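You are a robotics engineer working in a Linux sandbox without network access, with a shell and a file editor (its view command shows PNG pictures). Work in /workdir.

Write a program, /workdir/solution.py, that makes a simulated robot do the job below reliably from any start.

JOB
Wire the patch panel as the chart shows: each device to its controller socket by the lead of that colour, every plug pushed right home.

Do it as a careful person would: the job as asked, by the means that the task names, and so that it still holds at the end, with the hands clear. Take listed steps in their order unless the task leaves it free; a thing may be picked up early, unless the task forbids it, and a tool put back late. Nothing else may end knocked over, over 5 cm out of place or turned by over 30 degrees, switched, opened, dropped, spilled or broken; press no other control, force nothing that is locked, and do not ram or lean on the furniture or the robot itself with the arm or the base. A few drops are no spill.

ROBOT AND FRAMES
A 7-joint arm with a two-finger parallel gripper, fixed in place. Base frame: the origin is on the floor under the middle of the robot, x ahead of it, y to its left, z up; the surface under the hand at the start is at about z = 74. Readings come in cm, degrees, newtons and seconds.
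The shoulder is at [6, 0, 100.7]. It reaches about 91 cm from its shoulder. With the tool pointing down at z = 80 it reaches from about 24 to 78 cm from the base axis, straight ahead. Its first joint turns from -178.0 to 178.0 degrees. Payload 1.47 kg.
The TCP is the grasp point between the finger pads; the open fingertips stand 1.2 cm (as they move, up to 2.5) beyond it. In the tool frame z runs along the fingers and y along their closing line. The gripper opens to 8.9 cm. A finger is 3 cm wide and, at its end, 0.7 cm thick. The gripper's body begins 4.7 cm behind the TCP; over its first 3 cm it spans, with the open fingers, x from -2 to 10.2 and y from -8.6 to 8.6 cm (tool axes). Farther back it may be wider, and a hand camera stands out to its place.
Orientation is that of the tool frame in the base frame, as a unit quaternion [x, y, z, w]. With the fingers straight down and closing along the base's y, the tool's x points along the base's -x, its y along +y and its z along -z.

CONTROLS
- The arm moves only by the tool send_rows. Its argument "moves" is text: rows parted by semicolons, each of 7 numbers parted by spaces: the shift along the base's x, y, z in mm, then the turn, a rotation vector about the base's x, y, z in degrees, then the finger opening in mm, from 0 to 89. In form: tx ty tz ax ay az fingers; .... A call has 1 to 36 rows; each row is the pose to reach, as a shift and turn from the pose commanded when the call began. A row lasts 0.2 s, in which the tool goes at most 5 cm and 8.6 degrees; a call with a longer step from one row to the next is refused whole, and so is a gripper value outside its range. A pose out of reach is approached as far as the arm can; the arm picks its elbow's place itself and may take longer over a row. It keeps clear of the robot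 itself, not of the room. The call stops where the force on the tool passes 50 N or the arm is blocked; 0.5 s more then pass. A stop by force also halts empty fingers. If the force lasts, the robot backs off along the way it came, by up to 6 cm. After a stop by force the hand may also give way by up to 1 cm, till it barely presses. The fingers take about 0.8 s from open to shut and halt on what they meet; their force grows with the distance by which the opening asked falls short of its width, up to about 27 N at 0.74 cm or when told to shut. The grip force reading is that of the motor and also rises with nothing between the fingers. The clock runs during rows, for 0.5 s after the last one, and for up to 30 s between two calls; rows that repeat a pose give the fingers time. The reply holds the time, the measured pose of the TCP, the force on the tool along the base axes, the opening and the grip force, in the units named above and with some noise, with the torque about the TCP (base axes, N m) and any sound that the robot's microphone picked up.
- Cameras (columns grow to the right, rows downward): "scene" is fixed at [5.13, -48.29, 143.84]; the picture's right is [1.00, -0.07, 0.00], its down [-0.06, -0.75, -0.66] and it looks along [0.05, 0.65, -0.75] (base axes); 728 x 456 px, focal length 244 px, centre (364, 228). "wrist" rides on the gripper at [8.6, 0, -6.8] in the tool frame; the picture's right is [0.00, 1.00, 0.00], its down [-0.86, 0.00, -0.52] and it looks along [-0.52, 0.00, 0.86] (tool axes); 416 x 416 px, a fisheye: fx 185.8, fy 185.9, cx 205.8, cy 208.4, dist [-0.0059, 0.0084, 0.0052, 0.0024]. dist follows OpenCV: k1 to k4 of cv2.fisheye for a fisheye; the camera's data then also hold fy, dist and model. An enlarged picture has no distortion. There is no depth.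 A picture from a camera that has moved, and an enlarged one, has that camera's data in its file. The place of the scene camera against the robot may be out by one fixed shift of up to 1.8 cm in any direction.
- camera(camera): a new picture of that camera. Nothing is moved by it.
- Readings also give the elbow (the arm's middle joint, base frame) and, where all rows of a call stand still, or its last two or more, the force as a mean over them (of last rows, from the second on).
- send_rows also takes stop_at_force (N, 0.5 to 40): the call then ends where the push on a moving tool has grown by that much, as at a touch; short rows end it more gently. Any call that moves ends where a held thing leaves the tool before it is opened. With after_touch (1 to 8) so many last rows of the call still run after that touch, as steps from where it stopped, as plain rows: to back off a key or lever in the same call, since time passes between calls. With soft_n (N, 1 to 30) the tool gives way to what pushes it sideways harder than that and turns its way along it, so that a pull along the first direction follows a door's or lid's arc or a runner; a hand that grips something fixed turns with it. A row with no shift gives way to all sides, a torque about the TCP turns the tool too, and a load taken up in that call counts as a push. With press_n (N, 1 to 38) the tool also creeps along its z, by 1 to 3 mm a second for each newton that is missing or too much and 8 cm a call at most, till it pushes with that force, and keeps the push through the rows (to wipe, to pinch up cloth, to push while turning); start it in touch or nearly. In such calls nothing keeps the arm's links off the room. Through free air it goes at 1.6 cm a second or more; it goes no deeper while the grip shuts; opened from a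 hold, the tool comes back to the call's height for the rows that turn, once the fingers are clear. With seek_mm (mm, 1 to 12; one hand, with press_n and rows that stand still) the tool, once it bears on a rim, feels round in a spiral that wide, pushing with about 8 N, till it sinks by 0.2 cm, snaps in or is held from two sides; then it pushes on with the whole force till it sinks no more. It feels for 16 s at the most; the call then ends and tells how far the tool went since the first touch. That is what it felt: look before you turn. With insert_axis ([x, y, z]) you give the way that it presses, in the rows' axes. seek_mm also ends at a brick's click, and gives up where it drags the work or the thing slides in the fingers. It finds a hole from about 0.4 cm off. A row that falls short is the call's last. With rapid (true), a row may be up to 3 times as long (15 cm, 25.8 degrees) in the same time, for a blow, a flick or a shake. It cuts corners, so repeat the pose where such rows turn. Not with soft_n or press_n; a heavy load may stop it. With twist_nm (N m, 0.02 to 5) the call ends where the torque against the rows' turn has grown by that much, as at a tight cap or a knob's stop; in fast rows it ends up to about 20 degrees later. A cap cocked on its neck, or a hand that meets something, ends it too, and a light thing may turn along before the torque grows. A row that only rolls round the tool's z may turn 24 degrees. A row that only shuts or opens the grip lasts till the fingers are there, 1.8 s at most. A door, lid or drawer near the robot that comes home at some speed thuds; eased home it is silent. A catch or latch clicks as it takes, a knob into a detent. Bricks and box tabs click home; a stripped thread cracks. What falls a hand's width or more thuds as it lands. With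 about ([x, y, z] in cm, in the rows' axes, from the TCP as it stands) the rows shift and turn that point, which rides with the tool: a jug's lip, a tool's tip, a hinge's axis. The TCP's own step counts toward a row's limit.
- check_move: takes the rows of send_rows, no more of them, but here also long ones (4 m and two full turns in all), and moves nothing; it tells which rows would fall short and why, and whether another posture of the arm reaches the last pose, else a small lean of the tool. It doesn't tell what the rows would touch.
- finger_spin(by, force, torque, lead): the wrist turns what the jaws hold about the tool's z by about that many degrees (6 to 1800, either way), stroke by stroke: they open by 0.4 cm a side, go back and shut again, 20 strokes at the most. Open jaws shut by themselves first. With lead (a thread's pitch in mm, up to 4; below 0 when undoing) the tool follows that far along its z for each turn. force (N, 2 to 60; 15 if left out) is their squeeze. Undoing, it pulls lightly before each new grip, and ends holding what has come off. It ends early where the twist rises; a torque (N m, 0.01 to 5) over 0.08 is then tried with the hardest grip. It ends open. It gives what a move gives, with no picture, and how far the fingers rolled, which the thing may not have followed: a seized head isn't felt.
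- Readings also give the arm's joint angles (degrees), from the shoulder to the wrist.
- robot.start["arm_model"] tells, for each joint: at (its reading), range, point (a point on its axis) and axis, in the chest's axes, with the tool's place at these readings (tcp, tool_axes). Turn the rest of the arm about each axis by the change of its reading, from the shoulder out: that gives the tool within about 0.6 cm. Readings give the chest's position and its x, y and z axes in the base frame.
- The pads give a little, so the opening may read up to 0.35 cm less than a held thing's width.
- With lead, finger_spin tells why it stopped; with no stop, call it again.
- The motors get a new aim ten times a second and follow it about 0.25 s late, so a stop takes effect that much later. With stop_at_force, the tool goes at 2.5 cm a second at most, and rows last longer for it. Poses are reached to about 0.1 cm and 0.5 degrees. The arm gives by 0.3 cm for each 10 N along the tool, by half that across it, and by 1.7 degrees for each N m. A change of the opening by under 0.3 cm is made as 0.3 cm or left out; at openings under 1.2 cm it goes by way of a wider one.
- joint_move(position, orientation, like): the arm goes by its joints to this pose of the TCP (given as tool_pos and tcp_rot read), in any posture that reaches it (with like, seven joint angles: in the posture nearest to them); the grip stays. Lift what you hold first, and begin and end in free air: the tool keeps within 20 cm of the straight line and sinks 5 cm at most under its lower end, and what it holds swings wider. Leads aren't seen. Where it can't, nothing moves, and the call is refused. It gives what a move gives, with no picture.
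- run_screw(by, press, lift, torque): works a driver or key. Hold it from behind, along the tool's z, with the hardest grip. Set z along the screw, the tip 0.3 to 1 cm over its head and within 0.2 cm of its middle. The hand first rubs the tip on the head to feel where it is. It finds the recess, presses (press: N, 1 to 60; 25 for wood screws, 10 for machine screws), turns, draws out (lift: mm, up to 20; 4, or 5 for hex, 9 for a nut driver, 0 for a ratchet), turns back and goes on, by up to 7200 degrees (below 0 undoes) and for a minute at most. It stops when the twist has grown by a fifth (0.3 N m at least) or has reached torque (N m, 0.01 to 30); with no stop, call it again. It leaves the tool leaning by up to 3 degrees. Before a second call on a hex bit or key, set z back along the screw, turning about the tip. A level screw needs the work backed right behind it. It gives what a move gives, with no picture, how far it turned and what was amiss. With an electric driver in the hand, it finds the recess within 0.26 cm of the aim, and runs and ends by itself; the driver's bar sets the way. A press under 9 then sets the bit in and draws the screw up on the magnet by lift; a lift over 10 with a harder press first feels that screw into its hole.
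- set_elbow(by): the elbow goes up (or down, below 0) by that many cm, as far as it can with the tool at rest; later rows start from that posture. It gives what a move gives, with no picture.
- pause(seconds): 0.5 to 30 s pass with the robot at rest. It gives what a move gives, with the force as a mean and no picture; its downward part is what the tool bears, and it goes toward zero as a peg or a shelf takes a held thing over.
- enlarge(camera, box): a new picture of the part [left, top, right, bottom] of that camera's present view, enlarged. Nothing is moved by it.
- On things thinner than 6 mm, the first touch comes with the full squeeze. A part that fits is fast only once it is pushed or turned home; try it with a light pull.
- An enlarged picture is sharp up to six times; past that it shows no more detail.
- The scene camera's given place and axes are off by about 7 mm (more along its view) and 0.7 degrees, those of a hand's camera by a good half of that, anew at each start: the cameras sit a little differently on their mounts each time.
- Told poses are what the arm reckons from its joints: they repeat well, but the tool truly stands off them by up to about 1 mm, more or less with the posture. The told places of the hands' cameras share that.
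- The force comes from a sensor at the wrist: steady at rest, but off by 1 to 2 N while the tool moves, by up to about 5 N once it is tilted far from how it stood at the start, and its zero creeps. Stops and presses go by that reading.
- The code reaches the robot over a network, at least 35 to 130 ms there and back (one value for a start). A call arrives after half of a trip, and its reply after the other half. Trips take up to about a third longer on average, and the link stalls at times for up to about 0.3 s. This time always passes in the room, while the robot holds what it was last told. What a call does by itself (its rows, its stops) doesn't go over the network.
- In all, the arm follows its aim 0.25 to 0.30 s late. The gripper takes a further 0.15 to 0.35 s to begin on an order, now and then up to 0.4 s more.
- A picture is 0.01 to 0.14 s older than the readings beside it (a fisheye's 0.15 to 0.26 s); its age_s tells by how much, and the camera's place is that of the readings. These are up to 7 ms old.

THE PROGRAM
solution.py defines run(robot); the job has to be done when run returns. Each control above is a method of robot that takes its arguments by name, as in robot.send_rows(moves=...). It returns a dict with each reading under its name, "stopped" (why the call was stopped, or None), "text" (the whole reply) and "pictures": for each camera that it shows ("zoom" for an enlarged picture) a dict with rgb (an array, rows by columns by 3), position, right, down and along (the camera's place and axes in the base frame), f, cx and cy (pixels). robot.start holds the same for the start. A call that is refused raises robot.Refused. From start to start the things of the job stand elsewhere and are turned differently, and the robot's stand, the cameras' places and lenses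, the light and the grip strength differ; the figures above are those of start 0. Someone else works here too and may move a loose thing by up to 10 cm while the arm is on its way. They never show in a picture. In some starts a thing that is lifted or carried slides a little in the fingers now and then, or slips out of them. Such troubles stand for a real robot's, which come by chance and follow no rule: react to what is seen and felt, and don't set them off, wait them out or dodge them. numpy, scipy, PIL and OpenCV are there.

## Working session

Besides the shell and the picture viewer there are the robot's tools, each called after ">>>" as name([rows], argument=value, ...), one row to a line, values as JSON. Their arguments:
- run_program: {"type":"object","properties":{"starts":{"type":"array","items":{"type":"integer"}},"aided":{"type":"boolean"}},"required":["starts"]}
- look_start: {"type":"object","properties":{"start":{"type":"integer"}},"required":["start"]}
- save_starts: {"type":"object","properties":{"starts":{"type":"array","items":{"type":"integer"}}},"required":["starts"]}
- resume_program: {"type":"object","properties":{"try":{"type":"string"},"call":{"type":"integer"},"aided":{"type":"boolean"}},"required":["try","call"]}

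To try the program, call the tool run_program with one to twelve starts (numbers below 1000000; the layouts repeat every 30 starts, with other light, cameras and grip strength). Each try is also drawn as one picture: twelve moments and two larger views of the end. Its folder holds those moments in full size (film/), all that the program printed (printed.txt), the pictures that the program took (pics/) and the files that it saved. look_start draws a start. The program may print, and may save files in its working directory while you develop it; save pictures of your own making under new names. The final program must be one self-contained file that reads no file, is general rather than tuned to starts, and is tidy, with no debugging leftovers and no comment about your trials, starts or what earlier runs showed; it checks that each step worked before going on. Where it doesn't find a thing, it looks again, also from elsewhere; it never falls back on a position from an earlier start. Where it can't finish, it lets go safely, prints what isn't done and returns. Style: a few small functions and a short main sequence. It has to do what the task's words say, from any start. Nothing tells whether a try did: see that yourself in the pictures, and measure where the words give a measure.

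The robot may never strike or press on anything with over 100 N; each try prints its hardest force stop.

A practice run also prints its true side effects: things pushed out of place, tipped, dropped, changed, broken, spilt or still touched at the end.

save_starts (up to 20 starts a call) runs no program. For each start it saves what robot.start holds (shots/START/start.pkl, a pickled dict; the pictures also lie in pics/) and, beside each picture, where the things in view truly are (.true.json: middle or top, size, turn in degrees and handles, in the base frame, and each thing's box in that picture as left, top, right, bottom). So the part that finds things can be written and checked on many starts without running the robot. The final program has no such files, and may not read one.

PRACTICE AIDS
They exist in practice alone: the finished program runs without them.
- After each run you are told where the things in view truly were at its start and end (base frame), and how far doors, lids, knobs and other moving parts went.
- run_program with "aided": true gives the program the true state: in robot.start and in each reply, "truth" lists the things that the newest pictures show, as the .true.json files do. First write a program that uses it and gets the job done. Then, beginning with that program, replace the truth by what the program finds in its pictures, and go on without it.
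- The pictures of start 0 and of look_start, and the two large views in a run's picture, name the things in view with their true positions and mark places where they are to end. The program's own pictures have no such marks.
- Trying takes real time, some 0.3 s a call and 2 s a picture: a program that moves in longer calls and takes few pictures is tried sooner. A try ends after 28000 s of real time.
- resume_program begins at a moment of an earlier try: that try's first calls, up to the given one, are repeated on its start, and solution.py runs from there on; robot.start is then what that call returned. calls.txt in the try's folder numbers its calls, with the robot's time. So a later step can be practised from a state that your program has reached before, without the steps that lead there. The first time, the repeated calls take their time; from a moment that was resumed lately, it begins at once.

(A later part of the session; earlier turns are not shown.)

```bash
cd /workdir && cat src/50_bench.py src/65_plug_in.py src/70_main.py src/90_debug.py
```

```text
# ---------------------------------------------------------------- looking at the bench

class Bench:
    """The arm, its hand camera, and what has been learned about the bench."""

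    def __init__(self, robot):
        self.fixed, self.obstacles = [], []
        self.robot, self.arm = robot, Arm(robot, self.obstacles)
        self.lens = robot.start["pictures"]["wrist"]
        lens = View(self.lens)
        self.eye = (lens.origin - self.arm.place) @ self.arm.axes, self.arm.axes.T @ lens.axes
        self.mount = np.zeros(6)
        self.panel = self.white = self.wood = None
        self.chart = {}         # colour: (controller socket, device socket)
        self.wired = {}         # socket that has its plug: the pose in which the hand left it
        self.scans = []         # the newest wide views of the bench
        self.carried = None     # the colour of the lead last taken, and the hand's pitch at which it lies flat
        self.tail = None        # about where the mate of the last plug was left
        self.failed_at = []     # places at which taking a plug led to nothing
        self.laid = Counter()   # how often the plug in work has been laid out to the left (1) and to the right (-1)
        self.setbacks = 0       # how many tries in a row have failed
        self.random = np.random.default_rng(0)
        self.count = 0  #DBG

    def chance(self):
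        """A random cost that grows with the setbacks, so that a failed choice is not made again and again."""
        return self.random.random() * (0.3 + self.setbacks)

    def update(self, *boxes):
        """Add fixed obstacles, and count the plugs that stand in the panel among them."""
        self.fixed += boxes
        standing = (Box(self.panel.socket(*s), np.eye(3), (-0.7, -0.7, 0), (0.7, 0.7, BARREL + SLEEVE)) for s in self.wired)
        self.obstacles[:] = [*self.fixed, *standing]

    def anchor(self, colour):
        """Where the lead's one plugged-in end is, or None."""
        return next((self.panel.socket(*s) for s in self.chart[colour] if s in self.wired), None)

    def look(self, centre, radius, tag=''):
        """An enlarged picture of the ball round `centre`."""
        arm = self.arm
        origin, axes = arm.place + arm.axes @ self.eye[0], arm.axes @ self.eye[1]
        lens = View({**self.lens, "position": origin, **dict(zip(("right", "down", "along"), axes.T))})
        half = min(lens.focal[0] * np.arctan(radius / np.linalg.norm(centre - origin)), 150)
        middle = np.clip(lens.project(centre), 45 + half, len(lens.rgb) - 45 - half)
        box = [int(value) for value in (*(middle - half), *(middle + half))]
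        reply = self.robot.enlarge(camera="wrist", box=box)  #DBG
        picture = reply["pictures"]["zoom"]  #DBG
        self.count += 1; log('  pic', self.count, tag, box)  #DBG
        pickle.dump(dict(tag=tag, pic=picture, tool=(arm.place, arm.axes, arm.width), mount=self.mount, centre=centre, radius=radius, panel=self.panel and (self.panel.origin, self.panel.yaw), white=self.white, wood=self.wood, wired=set(self.wired), boxes=[vars(b) for b in self.obstacles], truth=reply.get('truth'), clock=arm.reply['clock']), open(f'v{self.count:03d}_{tag}.pkl', 'wb'))  #DBG
        #REL picture = self.robot.enlarge(camera="wrist", box=box)["pictures"]["zoom"]
        return View(picture, self.mount, [Box(arm.place, arm.axes, *shape) for shape in finger_shapes(arm.width)])

    def patch(self, centre, radius, tag=''):
        """A picture of the bench round `centre`, in the plane of the lying plugs' axes."""
        centre = at_height(centre, TABLE + RADIUS)
        return Patch(self.look(centre, radius, tag), grid(centre, radius * 1.15, max(0.06, radius / 170)), self)

    def hover(self, point, height, heading=None):
        """Put the camera about `height` over a point, as near straight above it as the arm reaches."""
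        facing = self.arm.facing(point)
        for pitch, back in ((15, 0), (15, 5), (25, 10), (35, 16), (45, 24), (10, -6), (0, -12)):
            axes = hand(facing if heading is None else heading, pitch)
            place = at_height(point, TABLE + height) - axes @ self.eye[0] - along(facing) * back
            if self.arm.reaches(place, axes):
                return self.arm.fly(place, axes)
        raise Stuck("there is no view of a place")

    def scan(self, centre, radius=24):
        self.hover(centre, 1.45 * radius)
        self.scans = [self.patch(centre, radius, 'wide'), *self.scans[:2]]
        return self.scans[0]

    def survey_panel(self):
        """Find the panel, and use its sockets to calibrate the hand camera and its colours; returns views of it."""
        for side in (0, 20, -20):
            around = np.array([52.0, side, TABLE])
            self.hover(around, 36)
            panel = spot_panel(self.look(around, 30, 'find'), around)
            if panel is None:
                continue
            middle, pictures = panel.point(ROW_GAP / 2, 0), []
            for heading, pitch, back, left, up in ((0, 20, -10, 0, 22), (-75, 15, -6, 8, 18), (75, 15, -6, -8, 18),
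                                                   (-80, 60, 0, 16, 15), (-120, -15, -4, -8, 15)):
                self.arm.fly(panel.point(back, left, up), hand(panel.yaw + heading, pitch))
                pictures.append(self.look(middle, 15, 'cal').picture)
            fit = fit_panel(pictures, panel, self.mount)
            if fit is not None:
                self.panel, self.mount = fit
                self.update(*self.panel.boxes())
                views, axes = [View(picture, self.mount) for picture in pictures], turn("z", self.panel.yaw)
                strip = lambda *at: np.nanmedian(views[0].sample(grid(self.panel.point(*at), (0.6, 14), 0.2, axes)), (0, 1))
                self.white, self.wood = chroma(strip(ROW_GAP + 2, 0)), chroma(strip(PANEL_FRONT - 3, 0, -PANEL_HEIGHT))
                log('colours', self.white, self.wood)  #DBG
                return views
        raise Stuck("the panel was not found")

    def survey_chart(self, panel_views):
        """Find the chart behind the panel and read it."""
        for side in (0, 10, -10):
            self.arm.fly(self.panel.point(0, side, 25), hand(self.panel.yaw, 58))
            found = self.panel.point(PANEL_BACK + 5, side, -PANEL_HEIGHT), self.panel.yaw
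            for radius in (38, 25, 24):
                axes = chart_axes(found[1])
                middle = found[0] - axes[:, 0] * 12
                view = self.look(middle, radius, 'chart')
                found = spot_chart(Patch(view, grid(middle, (20, radius), radius / 200, axes), self)) or found
            self.chart = read_chart(view, *found, self.panel, panel_views, self.white)
            log('chart at', found, self.chart)  #DBG
            if self.chart:
                corners = (-CHART_HEIGHT - 0.5, -CHART_HALF - 0.7, -15), (0.5, CHART_HALF + 0.7, 0.5)
                return self.update(Box(found[0], chart_axes(found[1]), *corners))
        raise Stuck("the chart could not be read")

    def finished(self):
        """Whether every plug is in; at the end it looks again, and strikes off the sockets whose rings lie bare."""
        for side in (-1, 1) if len(self.wired) == len(SOCKETS) else ():
            self.arm.fly(self.panel.point(-10, -10 * side, 13), hand(40 * side, 50))
            view = self.look(self.panel.point(ROW_GAP / 2, 0, 1), 16, 'end')
            for socket in list(self.wired):
                log('ring', socket, find_ring(view, self.panel.socket(*socket), socket[0], 0.15)[1])  #DBG
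                if find_ring(view, self.panel.socket(*socket), socket[0], 0.15)[1] > 0.92:
                    del self.wired[socket]
            self.update()
        return len(self.wired) == len(SOCKETS)


# ---------------------------------------------------------------- plugging in

# Where to feel for a hole: mostly along the camera's line of sight, in which a picture does not place the pin well.
DABS = np.array([(0, 0), (-0.2, 0), (0.2, 0), (-0.4, 0), (0, 0), (-0.1, -0.17), (-0.1, 0.17), (0.1, 0.17), (0.1, -0.17),
                 (-0.3, -0.17), (-0.3, 0.17), (0.4, 0), (-0.6, 0), (0, 0)])
STRAIGHT = Held(np.array([0.1, 0, 4.1]), along(0) @ hand(0, LEVEL))     # a plug that sits just right in the fingers


def ready(bench, plug, patch):
    """The heading at which the level hand can take a plug just where it lies, or None."""
    crowded = crowding(patch, plug.centre, plug.heading, RADIUS + 0.35, np.linspace(-2.2, 0.4, 9))
    heading = level_heading(bench.arm, plug.centre, plug.heading) if crowded < 0.08 + 0.02 * bench.setbacks else None
    log('ready', plug, crowded, heading)  #DBG
    return heading


def take_level(bench, plug, heading):
    """Take a lying plug by the rear of its barrel with the level hand; returns how it sits in the fingers, or None."""
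    arm, back = bench.arm, 0
    arm.grip(OPEN)
    place, axes = level_pose(plug.centre, heading)
    arm.fly(place + UP * 3.5, axes)
    for _ in range(3):
        plug, patch = find_again(bench, plug, 4.5)
        heading = ready(bench, plug, patch)
        if heading is None or abs(wrap(heading - arm.heading)) > 30:
            break
        place, axes = level_pose(plug.centre - along(heading) * back, heading)
        arm.go(place + UP * 2, axes)
        arm.feel(place - UP * 0.3)
        log('level touch', arm.place - place)  #DBG
        if arm.place[2] < place[2] + 0.2:
            arm.go(at_height(place, arm.place[2] + 0.06), axes)
            arm.grip(0)
            bench.carried = plug.colour, LEVEL
            front = plug.centre + along(heading) * BARREL / 2
            lying = Held((front - arm.place) @ arm.axes, along(heading) @ arm.axes)
            held = fit_held(bench.look(front, 3, 'held'), arm, lying, tilt=0.42)
            log('held', arm.width, held)  #DBG
            if abs(arm.width - 2 * RADIUS) < 0.1 and held.score > 0.55 and 0.35 < held.standoff < 1.6:
                return held
            back = np.clip(back + 0.55 - held.standoff, 0, 0.4)
            arm.grip(OPEN)
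        arm.go(arm.place + UP * 3.5, rest=1)
    return None


def fetch(bench, plug, patch, lay_first):
    """Get a plug into the level hand, laying its lead out anew for as long as it does not lie well."""
    bench.failed_at.append(plug.centre)
    for attempt in range(3):
        if attempt or lay_first:
            plug, patch = lay_out(bench, plug)
            bench.failed_at[-1] = plug.centre
        heading = ready(bench, plug, patch)
        held = None if heading is None else take_level(bench, plug, heading)
        if held is not None:
            bench.failed_at.pop()
            bench.tail = plug.centre - along(heading) * 30
            return held
    raise Stuck(f"the {plug.colour} plug would not lie well")


def stand_up(bench, colour, socket, held):
    """Lift the held plug, turn its pin down and bring it over its socket.

    A lead's first plug comes in low from the front, which leaves its mate on the bench.  The second comes
    from high up behind the socket, which lays the slack of the cord there and not under the plug.
    """
    arm, anchor, target = bench.arm, bench.anchor(colour), bench.panel.socket(*socket)
    if anchor is None:
        low = (held.upright(target + offset, np.sign(arm.heading) * 118) for offset in ([-10, 0, 3.5], UP * 1.8))
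        stopped = arm.follow([(arm.place + UP * 7, arm.axes), *low], step=3)
    else:
        heading = np.copysign(130, (target - anchor)[1]) * (-1) ** (bench.setbacks // 2)
        behind, leaning = -along(heading), hand(heading, -15)
        lift = [(within_tether(arm.place + UP * 10, anchor), arm.axes),
                arm.leaning(anchor + [-9, 0, 18], 0.4 * (arm.heading + heading), 20)]
        sweep = [(anchor + behind * 12 + UP * 23, hand(0.7 * heading))]
        drop = [(target + behind * 9 + UP * 9 - leaning @ held.tip, leaning), held.upright(target + UP * 5.5, heading)]
        stopped = arm.follow(lift, step=3) or arm.follow(sweep, step=1, stop_at_force=5) or arm.follow(drop, step=3)
    if stopped or not arm.holding():
        raise Stuck(f"the {colour} plug did not get to its socket")


def look_at_pin(bench, held, target):
    """How the plug sits in the fingers now, as far as that can be seen."""
    seen = fit_held(bench.look(target + UP * 0.7, 3, 'near'), bench.arm, held)
    log('pin', seen)  #DBG
    return seen if seen.score > 0.65 else held


def wipe(bench, held, target, sense):
    """Circle the pin round a socket as widely as there is room, to push away a cord that lies there."""
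    arm, angles = bench.arm, np.arange(0, 720, 20)
    place, axes = held.upright(target + UP * 0.15, arm.heading)

    def free(shift):
        return arm.clear(place + shift, axes) and not any(box.holds(target + shift + UP * 2, 1) for box in bench.obstacles)

    rooms = [next((r - 0.3 for r in np.arange(0.9, 4.2, 0.3) if not free(along(sense * a) * r)), 4) for a in angles[:18]]
    radii = np.minimum(np.tile(ndimage.minimum_filter1d(rooms, 3, mode="wrap"), 2), 0.3 + angles / 90)
    log('wipe', radii[18:])  #DBG
    circle = [(place + along(sense * angle) * radius, axes) for angle, radius in zip(angles, radii)]
    arm.follow([(place, axes), *circle, (place, axes)], step=1, stop_at_force=4)
    arm.go(arm.place + UP * 0.8)


def giving_way(load, rise):
    """A step up or down that also eases the side load."""
    return np.array([*np.clip(0.015 * load[:2], -0.1, 0.1), rise])


def depth_of(arm, held, target):
    return (target - arm.place - arm.axes @ held.tip)[2]


def find_hole(arm, held, target):
    """Set the pin down lightly at the socket, and then round about, till it sinks in; returns whether it did."""
    arm.go(*held.upright(target + UP * max(-depth_of(arm, held, target), 0.3), arm.heading))
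    arm.go(*held.upright(target + UP * 0.1, arm.heading), step=0.3, rest=2, stop_at_force=3)
    axes, surface = turn("z", arm.heading)[:, :2], 0.13
    with arm.pressing() as nudge:
        for offset, onward in zip(DABS, np.diff(DABS, axis=0) @ axes.T):
            load = np.zeros(3)
            trace = []  #DBG
            while load[2] < 3 and depth_of(arm, held, target) < 0.6:
                load = nudge(giving_way(load, -0.14))
                trace.append(f'{depth_of(arm, held, target):.2f}:{load[2]:.0f}')  #DBG
            depth = depth_of(arm, held, target)
            log('dab', offset, *trace)  #DBG
            if depth > surface + 0.15:
                # A pin that was off along the pads has swung between them; taking the hand back stands it up again.
                back = -axes[:, 0] * offset[0] - UP * 0.1
                nudge(back / 2, back)
                return True
            if depth < -0.25:
                break
            surface, eased = max(depth, -0.05), UP * (load[2] / 17 + 0.05)
            nudge(eased + UP * 0.4, eased + UP * 0.4, *[eased + UP * 0.4 + onward] * 2, eased + onward)
    return False


def seat(arm, held, target):
    """Press a plug whose pin is in the hole, and rock it if it binds; returns whether it went right home.

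    A plug that goes home is heard to snap, jumps in and sheds its load, all at once.  On a cord it does not.
    """
    load, depth, home = np.zeros(3), depth_of(arm, held, target), False
    trace = []  #DBG
    with arm.pressing() as nudge:
        while depth < 1.7 and load[2] < np.interp(depth, (0.3, 0.6), (9, 18)):
            before, step = (depth, load[2]), giving_way(load, -0.2)
            rocking = [step + along(angle) * 0.2 for angle in range(0, 400, 45)] if load[2] > 14.5 else []
            load, depth = nudge(*rocking, step), depth_of(arm, held, target)
            trace.append(f'{depth:.2f}:{load[2]:.0f}' + '*' * ("snap" in str(arm.reply.get("heard"))) + 'r' * bool(rocking))  #DBG
            if "snap" in str(arm.reply.get("heard")):
                home = depth > max(before[0] + 0.3, 1.1) and load[2] < before[1] - 1
                nudge(UP * -0.15)
                break
    log('SEAT', home, *trace)  #DBG
    return home


def push_home(arm, held, target):
    """Put the held plug into the socket at `target`; returns whether it went right home, and how it is held now."""
    if not find_hole(arm, held, target):
        return False, held
    if seat(arm, held, target):
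        return True, held
    depth = depth_of(arm, held, target)
    if not 0.72 < depth < 1.05:
        return False, held
    log('REGRIP', depth)  #DBG
    arm.grip(2)                 # the socket holds a plug that is half in, and stands it straight
    arm.go(*STRAIGHT.upright(target - UP * depth, arm.heading), step=0.3, rest=1)
    arm.grip(0)
    return arm.holding() and seat(arm, STRAIGHT, target), STRAIGHT


def draw_out(arm, height):
    """Lift the held plug out of a socket, till the hand is at this height."""
    load = np.zeros(3)
    with arm.pressing() as nudge:
        for _ in range(12):
            if arm.place[2] < height - 0.6:
                load = nudge(giving_way(load, 0.3))
    arm.go(at_height(arm.place, height))


def leave_panel(arm):
    """Let go and back away, without taking a cord along."""
    arm.grip(OPEN)
    start, back = arm.place - arm.axes[:, 2] * 3.5, -along(arm.heading)
    for aside in (0, 0, 2.5, 5, -3):
        clear = start + back * aside
        if not arm.follow([(clear, arm.axes), (at_height(clear, CRUISE), arm.axes)], step=0.5, stop_at_force=3.5):
            return
        log('SNAG', aside, arm.place - start)  #DBG


def plug_in(bench, colour, socket, held):
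    """Put the held plug into its socket and push it home."""
    arm, target = bench.arm, bench.panel.socket(*socket)
    stand_up(bench, colour, socket, held)
    arm.feel(*held.upright(target + UP, arm.heading), force=4)
    for attempt in range(4):
        if attempt and arm.holding():
            wipe(bench, held, target, (-1) ** attempt)
        held = look_at_pin(bench, held, target)
        if not (arm.holding() and 0.15 < held.standoff < 2):
            break
        home, held = push_home(arm, held, target)
        if home:
            bench.wired[socket] = arm.place, arm.axes
            bench.update()
            return leave_panel(arm)
        bench.look(target + UP, 3.5, 'jam')  #DBG
        draw_out(arm, max(held.upright(target + UP * 0.8, arm.heading)[0][2], arm.place[2]))
    raise Stuck(f"the {colour} plug did not go home")


def unplug(bench, colour, socket):
    """Draw a plug out of its socket and lay its lead out afresh."""
    arm, (place, axes) = bench.arm, bench.wired.pop(socket)
    bench.update()
    arm.grip(OPEN)
    arm.fly(place - axes[:, 2] * 6, axes)
    arm.feel(place, force=5)
    arm.grip(0)
    log('UNPLUG', socket, arm.place - place, arm.width)  #DBG
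    if arm.holding():
        bench.carried = colour, LEVEL
        draw_out(arm, place[2] + PIN + 1)
    if not arm.holding():
        raise Stuck(f"the {colour} plug could not be drawn out")
    lay_back(bench)


# ---------------------------------------------------------------- the job

def zones(panel):
    """Places to look at: before the panel, left and right of it, and then farther out."""
    left = panel.origin[1]
    near = [panel.point(-14, 0), (55, (left + 72) / 2), (55, (left - 72) / 2)]
    return [at_height(point, TABLE) for point in (*near, (38, 38), (38, -38), (66, 45), (66, -45))]


def effort(bench, patches, patch, plug):
    """How unpromising it is to go on with this plug now."""
    crowded = min(crowding(patch, plug.centre + np.outer([0, 0.8, -0.8], plug.axis), plug.heading))
    strange = patch.mean(patch.strange, plug.centre, 0, *[np.linspace(-3, 3, 9)] * 2)
    buried = any(covered(other, plug.colour) for other in patches)
    outer = sum(abs(place - 2.5) - 1 for _, place in bench.chart[plug.colour])      # slack gathers over the inner sockets
    distance = apart(plug.centre, bench.panel.point(-16, 0))
    in_the_way = abs(plug.centre - bench.panel.origin)[1] < 26 and plug.centre[0] < bench.panel.origin[0] - 7
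    failed = sum(apart(plug.centre, place) < 2 for place in bench.failed_at)
    log('  effort', plug, crowded, strange, buried, distance, failed)  #DBG
    doubt = 40 * strange + 4.5 * ramp(plug.score, 0.85, 0.6) + 3 * failed
    return doubt + 12 * crowded + 2.5 * buried + outer + distance / 25 - 2 * in_the_way * (plug.score > 0.8)


def in_reach(arm, thing):
    try:
        return bool(pinch_angles(arm, thing))
    except Stuck:
        return False


def choose_plug(bench, colours):
    """The loose plug of these colours that is best to go on with, and its picture; failing that a piece of cord."""
    anchor, places, patches, seen = bench.anchor(colours[0]), zones(bench.panel), [], []
    if anchor is not None:
        places = [anchor + [-14, np.clip((bench.tail - anchor)[1], -14, 14), 0], *sorted(places[:3], key=lambda p: apart(p, anchor))]
    for place in places:
        patches.append(bench.scan(place))
        seen += [(plug, patches[-1]) for colour in colours for plug in spot_plugs(patches[-1], colour)
                 if anchor is None or apart(plug.centre, anchor) < TETHER + 14]
        if anchor is not None or len(patches) >= 3:
            costs = [effort(bench, patches, patch, plug) for plug, patch in seen]
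            for n in np.argsort(costs):
                if costs[n] < (7 if len(patches) < len(places) else 11) and in_reach(bench.arm, seen[n][0]):
                    return seen[n]
    for patch, colour in itertools.product(patches, colours if anchor is None else ()):
        cord = spot_cord(patch, colour, patch.points.mean(axis=(0, 1)), 30)
        if cord and effort(bench, patches, patch, cord) < 11 and in_reach(bench.arm, cord):
            return cord, patch
    return None, None


def wire_one(bench):
    """Put one more plug home: the mate of the last one, or else the first of another lead."""
    ends = {colour: [s for s in sockets if s in bench.wired] for colour, sockets in bench.chart.items()}
    begun = [colour for colour in ends if len(ends[colour]) == 1][:1]
    plug, patch = choose_plug(bench, begun or [colour for colour in ends if not ends[colour]])
    if begun and (plug is None or ends[begun[0]][0][0] == 1 or bench.setbacks % 4 == 3):
        unplug(bench, begun[0], ends[begun[0]][0])
        raise Stuck(f"the {begun[0]} lead has to be begun again")
    if plug is None:
        raise Stuck("no plug could be found to take")
    socket = bench.chart[plug.colour][len(begun)]
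    log('PLUG', plug, socket)  #DBG
    laid_back = bench.setbacks % 2 and plug.centre[0] < bench.panel.origin[0] - 12 and not isinstance(plug, Cord)
    held = fetch(bench, plug, patch, lay_first=not (begun or laid_back))
    plug_in(bench, plug.colour, socket, held)


def let_go(bench):
    """Put away what the hand still holds, and take the hand up."""
    arm = bench.arm
    with suppress(*TROUBLE):
        if arm.holding():
            lay_back(bench)
    with suppress(*TROUBLE):
        if arm.holding():
            arm.feel(at_height(arm.place, TABLE + 2))
        arm.grip(OPEN)
        if arm.place[2] < TABLE + 10:
            leave_panel(arm)


def wire_panel(bench):
    """Put the plugs in one by one; after a step that fails, look at the bench afresh and go on from there."""
    for _ in range(60):
        try:
            if bench.finished():
                return
            wire_one(bench)
            bench.setbacks = 0
            bench.laid.clear()
            debug_scene(bench, 'ok')  #DBG
        except TROUBLE as trouble:  #DBG
        #REL except TROUBLE:
            log('STUCK', trouble if isinstance(trouble, Stuck) else __import__("traceback").format_exc())  #DBG
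            debug_scene(bench, 'fail')  #DBG
            bench.setbacks += 1
            let_go(bench)
            if bench.setbacks > 15:
                raise
        if bench.arm.reply['clock'] > 3000: break  #DBG
    raise Stuck("too many steps failed")


def run(robot):
    bench = Bench(robot)
    pickle.dump(robot.start, open('start.pkl', 'wb'))  #DBG
    try:
        bench.survey_chart(bench.survey_panel())
        wire_panel(bench)
        print("Every lead is plugged in as the chart shows.")
    except TROUBLE as trouble:
        done = [colour for colour, ends in bench.chart.items() if all(end in bench.wired for end in ends)]
        print(f"Stopped: {trouble}. Leads not wired: {[colour for colour in COLOURS if colour not in done]}")
    debug_end(bench)  #DBG
    with suppress(*TROUBLE):
        bench.arm.withdraw()
def debug_scene(b,tag):  #DBG
    v=View(b.robot.start['pictures']['scene']); c=b.panel.point(-5,0,2); uv=v.project(c); r=v.focal[0]*32/np.linalg.norm(c-v.origin)  #DBG
    rep=b.robot.enlarge(camera='scene',box=[int(max(0,uv[0]-r)),int(max(0,uv[1]-r*.75)),int(min(728,uv[0]+r)),int(min(456,uv[1]+r*.75))]); b.count+=1  #DBG
    pickle.dump(dict(pic=rep['pictures']['zoom']),open(f'v{b.count:03d}_s{tag}.pkl','wb'))  #DBG
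    log('scene',b.count,tag,[t['centre'] for t in rep.get('truth',[]) if t['name']=='plug' and t['centre'][2]>77])  #DBG
def debug_end(b):  #DBG
    for h,p,at in ((-90,30,(0,12,14)),(90,30,(0,-12,14))):  #DBG
        try: b.arm.fly(b.panel.point(*at),hand(h,p)); b.look(b.panel.point(3.5,0,1),16,'end')  #DBG
        except Stuck as e: log('end view',e)  #DBG
```

```bash
cd /workdir && cat src/40_plugs.py src/42_held.py src/45_chart.py
```

```text
# ---------------------------------------------------------------- leads and plugs

HUES = {"red": (1.1, 0.1), "green": (-0.95, -0.5), "blue": (-0.45, 0.9), "yellow": (0.15, -1.2)}
COLOURS = [*HUES, "white", "black"]


def smooth_mean(values, weights, size):
    overall = np.sum(values * weights) / (np.sum(weights) + 1e-6)
    return (blurred(values * weights, size) + 0.02 * overall) / (blurred(weights, size) + 0.02)


def narrow(match, step):
    """Drop what is too broad to be a lead."""
    solid = cv2.morphologyEx(np.uint8(match > 0.3), cv2.MORPH_OPEN, disc(3.4 / step))
    return np.float32(match * (1 - cv2.dilate(solid, disc(2.0 / step))))


@dataclass
class Plug:
    centre: np.ndarray      # the middle of the barrel
    axis: np.ndarray        # towards the pin
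    colour: str
    score: float = 0.0

    @property
    def heading(self):
        return bearing(self.axis)


class Cord(Plug):
    """A straight piece of a lead's cord."""


class Patch:
    """A flat piece of a view, with how much each of its points looks like each lead."""

    def __init__(self, view, points, bench):
        self.origin, self.points = view.origin, points
        self.step = np.linalg.norm(points[0, 1] - points[0, 0])
        rgb = view.sample(points)
        fingers, fixtures = view.hidden(points, view.fingers), view.hidden(points, bench.obstacles)
        self.seen = ~np.isnan(rgb[..., 0]) & ~fingers
        self.bare = self.seen & ~fixtures & bench.panel.box(*WORK_AREA).holds(points, 0)
        rgb = np.nan_to_num(rgb, nan=100.0)
        tint, grey = chroma(rgb) - bench.white, log_grey(rgb)
        wood = bench.wood - bench.white
        plain = self.bare & (np.linalg.norm(tint - wood, axis=-1) < 0.08)
        light = grey - smooth_mean(grey, plain, 1.5 / self.step)
        self.match = {}
        for colour, hue in HUES.items():
            way = np.array(hue) - wood
            ahead, aside = (tint - wood) @ unit(way), np.abs((tint - wood) @ unit([-way[1], way[0]]))
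            self.match[colour] = ramp(ahead, 0.2, 0.5) * ramp(aside / np.maximum(ahead, 0.1), 0.6, 0.4) * self.seen
        dull = ramp(np.linalg.norm(tint, axis=-1), 0.4, 0.25) * self.bare
        neutral, black = dull * ramp(tint @ wood / (wood @ wood), 0.7, 0.3), np.float32(dull * ramp(light, -0.45, -0.85))
        gloss = cv2.morphologyEx(black, cv2.MORPH_CLOSE, disc(0.8 / self.step))
        halo = ndimage.maximum_filter(self.match["blue"], round(0.6 / self.step))
        self.match["black"] = np.maximum(black, gloss * neutral)
        self.match["white"] = neutral * ramp(light, -0.35, -0.1) * (1 - halo) * (1 - gloss)
        self.match["blue"] *= np.where(self.bare, 1, ramp(tint[..., 1], 0.45, 0.6))
        self.match = {colour: narrow(match, self.step) for colour, match in self.match.items()}
        self.leads = np.max(list(self.match.values()), axis=0)
        strange = ~(plain | fingers | fixtures) & (self.leads < 0.3)
        self.strange = cv2.morphologyEx(np.float32(strange), cv2.MORPH_OPEN, disc(1.2 / self.step))

    def others(self, colour):
        return np.max([match for name, match in self.match.items() if name != colour], axis=0)

    def at(self, image, points):
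        """The values of one of the patch's images at points of its plane."""
        base = self.points[0, 0]
        ways = np.column_stack([self.points[1, 0] - base, self.points[0, 1] - base]) / self.step ** 2
        return ndimage.map_coordinates(image, np.moveaxis((points - base) @ ways, -1, 0), np.float32, order=1)

    def mean(self, image, centres, heading, spans, sides):
        """The mean of an image over a pattern of points, set down at each centre with this heading."""
        offsets = np.array([[a, b, 0] for a in spans for b in sides]) @ turn("z", heading).T
        return self.at(image, centres[..., None, :] + offsets).mean(axis=-1)


def plug_score(patch, colour, centres, heading):
    """How well plugs lying at these centres with this heading explain the patch, 1 at best."""
    mean = lambda spans, sides: patch.mean(patch.match[colour], centres, heading, spans, sides)
    barrel = mean(np.linspace(-1.15, 1.15, 6), (-0.42, -0.15, 0.15, 0.42))
    flanks = mean(np.linspace(-1.2, 1.2, 5), (-1.05, 1.05))
    nose, shoulders = mean((1.9, 2.3), (-0.45, 0.45)), mean((-2.0, -2.4), (-0.65, 0.65))
    cord, beyond = mean((-1.8, -2.2, -2.7, -3.1), (0,)), mean((3.0, 3.4), (0,))
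    return 0.8 * barrel + 0.2 * cord - 0.5 * flanks - 0.2 * nose - 0.1 * shoulders - 0.1 * beyond


def spot_plugs(patch, colour):
    """The plugs of one colour that lie on the bare bench, best first."""
    thick = blurred(patch.match[colour] * patch.bare, 0.45 / patch.step)
    peaks = np.argwhere((thick == ndimage.maximum_filter(thick, round(1.2 / patch.step))) & (thick > 0.5))
    found = []
    for peak in sorted(map(tuple, peaks), key=lambda p: -thick[p])[:8]:
        centres = grid(patch.points[peak], 1.2, 0.2).reshape(-1, 3)
        scores = np.array([plug_score(patch, colour, centres, heading) for heading in range(0, 360, 10)])
        heading, spot = np.unravel_index(scores.argmax(), scores.shape)
        found.append(Plug(centres[spot], along(10 * heading), colour, scores.max()))
    plugs = []
    for plug in sorted(found, key=lambda p: -p.score):
        if plug.score > 0.55 and all(apart(plug.centre, other.centre) > 1.25 for other in plugs):
            plugs.append(plug)
    return plugs


def outline(plug, origin, points):
    """How far outside the plug's barrel and sleeve the rays from `origin` through `points` pass."""
    rays = points - origin
    rays = rays / np.linalg.norm(rays, axis=-1, keepdims=True)
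    cos, offset = rays @ plug.axis, origin - plug.centre
    sin = np.sqrt(np.maximum(1 - cos ** 2, 1e-4))
    side = np.abs(np.cross(rays, plug.axis) @ offset) / sin
    lengthwise = (offset @ plug.axis - cos * (rays @ offset)) / sin ** 2

    def cylinder(middle, length, radius):
        bulge = np.sqrt(np.maximum(radius ** 2 - side ** 2, 0)) * np.abs(cos)
        return np.maximum(side - radius, (np.abs(lengthwise - middle) - length / 2) * sin - bulge)

    return np.minimum(cylinder(0, BARREL, RADIUS), cylinder(-(BARREL + SLEEVE) / 2, SLEEVE, 0.3))


def fit_plug(plug, patch):
    """Refine a lying plug's place and heading on a close view."""
    near = (patch.seen if plug.colour in HUES else patch.bare) & (outline(plug, patch.origin, patch.points) < 0.8)
    points, match = patch.points[near], patch.match[plug.colour][near]
    if len(points) < 200:
        raise Stuck(f"the {plug.colour} plug is hidden")
    model = lambda x: Plug(plug.centre + [*x[:2], 0], along(plug.heading + 20 * x[2]), plug.colour)
    misfit = lambda x, blur: ramp(outline(model(x), patch.origin, points), blur, -blur) - match
    x = np.zeros(3)
    for blur in (0.3, 0.08):
        x = least_squares(misfit, x, args=(blur,), loss="soft_l1", f_scale=0.3, max_nfev=25).x
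    fitted = model(x)
    gaps = outline(fitted, patch.origin, points)
    fitted.score = match[gaps < -0.08].sum() / max(np.sum(gaps < -0.08), 1) - match[gaps > 0.15].mean()
    return fitted


def crowding(patch, centres, heading, inner=RADIUS + 0.3, spans=np.linspace(-1.5, 1.5, 9)):
    """The share of the fingers' landing places, on both sides of these centres, that leads cover."""
    sides = np.linspace(inner, inner + 1.1, 5)
    return patch.mean(patch.leads, centres, heading, spans, [*sides, *-sides])


def covered(patch, colour):
    """Whether another lead lies across this one, and so cuts its picture in pieces."""
    own = cv2.morphologyEx(np.uint8(patch.match[colour] > 0.3), cv2.MORPH_CLOSE, disc(0.3 / patch.step))
    pieces, count = ndimage.label(own, np.ones((3, 3)))
    big = [n for n in range(1, count + 1) if np.sum(pieces == n) * patch.step ** 2 > 0.9]
    bridges = cv2.dilate(np.uint8(patch.others(colour) > 0.3), disc(0.5 / patch.step))
    joined, _ = ndimage.label(own | bridges & cv2.dilate(own, disc(1.8 / patch.step)), np.ones((3, 3)))
    return len({joined[pieces == n][0] for n in big}) < len(big)


def spot_cord(patch, colour, around, radius):
    """A straight piece of a lead's cord with room for the fingers on both sides, or None."""
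    line = blurred(patch.match[colour], 0.12 / patch.step) * patch.bare
    centres = patch.points[(line > 0.5) & (np.linalg.norm(patch.points - around, axis=-1) < radius)]
    centres, best = centres[::len(centres) // 600 + 1], None
    for heading in range(0, 180, 10) if len(centres) else ():
        scores = (patch.mean(line, centres, heading, np.linspace(-1.6, 1.6, 7), (0,)) - 4 * crowding(patch, centres, heading, 0.6)
                  - 2 * patch.mean(1.0 - patch.bare, centres, heading, (-2, 0, 2), (-2.5, 2.5)))
        if scores.max() > (best.score if best else 0.4):
            best = Cord(centres[scores.argmax()], along(heading), colour, scores.max())
    return best


# ---------------------------------------------------------------- the plug in the hand

PIN_OUTLINE = (0.55, 0.18), (0.85, 0.18), (1.15, 0.18), (1.26, 0.155), (1.34, 0.12)      # its radius along its length


@dataclass
class Held:
    """How a plug sits in the fingers, in the tool frame."""
    front: np.ndarray       # the middle of the barrel's front face
    axis: np.ndarray
    score: float = 0.0

    @property
    def tip(self):
        return self.front + self.axis * PIN

    @property
    def standoff(self):
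        """How far the barrel stands out beyond the fingers."""
        return min((self.front - [x, 0, FINGER_TIP]) @ self.axis for x in (-FINGER_HALF, FINGER_HALF))

    def upright(self, point, heading):
        """The hand's pose in which the plug stands upright with its tip at `point`."""
        axes = hand(heading, LEVEL - 90)
        axes = Rotation.from_rotvec(np.cross(axes @ self.axis, -UP)).as_matrix() @ axes
        return point - axes @ self.tip, axes

    def __str__(self):  #DBG
        a = hand(0, LEVEL) @ self.axis; return f'<off{self.standoff:.2f} y{self.tip[1]:.2f} p{-np.degrees(np.arcsin(a[2])):.0f} w{np.degrees(np.arcsin(a[1])):.0f} sc{self.score:.2f}>'  #DBG


def edge_strength(view, fronts, axes):
    """How clearly the barrel's front rim and the pin's outline show, for each of many poses of a plug."""
    sight = unit(fronts - view.origin)
    side = unit(np.cross(sight, axes))
    near, onward = np.cross(side, axes), np.cross(side, sight)
    arc = lambda count: (np.cos(a) * near + np.sin(a) * side for a in np.linspace(-0.9, 0.9, count))
    edges = [*((fronts + way * RADIUS, onward) for way in arc(8)), *((fronts + axes * PIN + way * 0.1, onward) for way in arc(5)),
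             *((fronts + axes * s + side * r * sign, side) for s, r in PIN_OUTLINE for sign in (-1, 1))]
    points, normals = (np.stack(column, axis=1) for column in zip(*edges))
    inner, outer = (np.log(view.sample(points + normals * offset) + 12) for offset in (-0.025, 0.025))
    return np.tanh(np.linalg.norm(np.nan_to_num(outer - inner), axis=-1) / 0.35).mean(axis=-1)


def fit_held(view, arm, held, tilt=0.0):
    """Fit a held plug to a picture: how far it has slid and swerved, and how it dips, by up to `tilt` radians.

    It dips as it lay on the bench: a plug that points up rests on the rear of its barrel.
    """
    best, sideways = np.zeros(4), np.array([0, 1, 0])
    down = np.cross(held.axis, sideways)
    for spans, counts in (((0.6, 0.35, 0.15, tilt), (25, 15, 7, 11)), ((0.04, 0.04, 0.04, tilt / 8), (7,) * 4)):
        x = best + np.array(list(itertools.product(*(np.unique(np.linspace(-s, s, n)) for s, n in zip(spans, counts)))))
        fronts = held.front + x[:, :1] * held.axis + x[:, 1:2] * sideways + np.minimum(x[:, 3:], 0) * BARREL * down
        axes = unit(held.axis + x[:, 2:3] * sideways + x[:, 3:] * down)
        scores = edge_strength(view, arm.place + fronts @ arm.axes.T, axes @ arm.axes.T)
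        n = np.argmax(scores - np.abs(x) @ [0.2, 0.3, 0.5, 0.2])
        best = x[n]
    return Held(fronts[n], axes[n], scores[n])


# ---------------------------------------------------------------- the chart

CHART_LEAN, CHART_HALF, CHART_HEIGHT = 30.0, 21.0, 30.0
CHART_ROWS = 22.3 - 4.08 * np.arange(6)     # how far up its face the drawn leads are
DRAWN_MIDDLE, DRAWN_LENGTH = 3.5, 22.0


def chart_axes(yaw):
    """Down the chart's face, to its right, and out of it."""
    return turn("z", yaw) @ turn("y", CHART_LEAN) @ np.array([[0, 0, -1.0], [0, -1, 0], [-1, 0, 0]])


def spot_chart(patch):
    """The middle of the chart's foot and its yaw, from the leads drawn on it; None if they do not show."""
    middles, yaws = [], []
    for colour in HUES:
        pieces, count = ndimage.label(patch.match[colour] > 0.4)
        for n, (rows, columns) in enumerate(ndimage.find_objects(pieces), 1):
            height, width = (rows.stop - rows.start) * patch.step, (columns.stop - columns.start) * patch.step
            if 0.7 < width / DRAWN_LENGTH < 1.4 and height < 0.4 * width:
                ends = [patch.points[:, column][pieces[:, column] == n].mean(axis=0)
                        for column in (columns.start + 2, columns.stop - 3)]
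                left, right = ((end - patch.origin) / (patch.origin[2] - end[2]) for end in ends)
                drop = (DRAWN_LENGTH - 5 * patch.step) / np.linalg.norm(left - right)
                middles.append(patch.origin + drop * (left + right) / 2)
                yaws.append(bearing(left - right) - 90)
    if len(yaws) < 2:
        return None
    down, right, _ = chart_axes(np.median(yaws)).T
    feet = [middle + down * (TABLE - middle[2]) / down[2] - right * DRAWN_MIDDLE for middle in middles]
    return np.median(feet, axis=0), np.median(yaws)


def lettering(rgb):
    """Dark print on a light ground as ink from 0 to 1, cut to the print's own box."""
    grey = log_grey(np.nan_to_num(rgb, nan=np.nanmax(rgb)))
    ink = np.float32(ramp(grey, np.percentile(grey, 75), np.percentile(grey, 2)))
    marks, _ = ndimage.label(ink > 0.5)
    rows, columns = np.nonzero(np.isin(marks, marks[len(marks) // 2]) & (marks > 0))
    return ink[rows.min():rows.max() + 1, columns.min():columns.max() + 1] if len(rows) > 50 else ink


def likeness(ink, scale, label):
    """The best correlation of a piece of print, at about this scale, with a label on the panel."""
    sized = (cv2.resize(ink, None, fx=scale * k, fy=scale * k, interpolation=cv2.INTER_AREA) for k in (0.96, 1, 1.04))
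    padded = (cv2.copyMakeBorder(image, 3, 3, 3, 3, cv2.BORDER_CONSTANT) for image in sized)
    fitting = [image for image in padded if np.all(np.less_equal(image.shape, label.shape))]
    return max((cv2.matchTemplate(label, image, cv2.TM_CCOEFF_NORMED).max() for image in fitting), default=0)


def read_chart(view, foot, yaw, panel, panel_views, white):
    """Each colour's (controller socket, device socket), by matching the chart's print with the panel's, if it does."""
    step, axes, upright = 0.05, chart_axes(yaw), turn("z", panel.yaw + 180)
    piece = lambda up, right, half: view.sample(grid(foot + axes @ [-up, right, 0], half, step, axes))

    def label(back, place, half, sign):
        points = grid(panel.point(back, (2.5 - place) * PITCH), half, step, upright)
        return np.float32(sign * np.ma.median(np.ma.masked_invalid([log_grey(v.sample(points)) for v in panel_views]), 0))

    names = [label(4.9, place, (1.1, 2.7), -1) for place in range(6)]
    letters = [label(-2.75, place, (1.6, 1.8), 1) for place in range(6)]
    by_letter, by_name, by_colour = [], [], []
    for up in CHART_ROWS:
        letter, name = lettering(piece(up + 0.7, 17.6, (2.0, 2.4))), lettering(piece(up + 0.9, -14.3, (1.9, 6.1)))
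        by_letter.append([likeness(letter, 2.15 / step / letter.shape[0], other) for other in letters])
        by_name.append([likeness(name, 4.2 / step / name.shape[1], other) for other in names])
        drawn = np.nanmedian([piece(up, DRAWN_MIDDLE + end, (0.3, 0.6)) for end in (-9.7, 9.7)], axis=(0, 1, 2))
        paper = np.nanpercentile(piece(up, DRAWN_MIDDLE, (2, 12)), 75, axis=(0, 1))
        look = np.r_[chroma(drawn) - white, log_grey(drawn) - log_grey(paper)]
        looks = [*([*hue, look[2]] for hue in HUES.values()), (0, 0, 0), (0, 0, -1.4)]
        by_colour.append(1 - np.linalg.norm(look - looks, axis=1) / 2)
    tables = np.nan_to_num([by_letter, by_name, by_colour])
    choices = [linear_sum_assignment(-table)[1] for table in tables]
    log('chart', choices, [table[range(6), choice].min() for table, choice in zip(tables, choices)], [np.min(np.sort(t, 1)[:, -1] - np.sort(t, 1)[:, -2]) for t in tables])  #DBG
    if any(table[range(6), choice].min() < 0.4 for table, choice in zip(tables, choices)):
        return {}
    return {COLOURS[colour]: ((0, int(letter)), (1, int(name))) for letter, name, colour in zip(*choices)}
```

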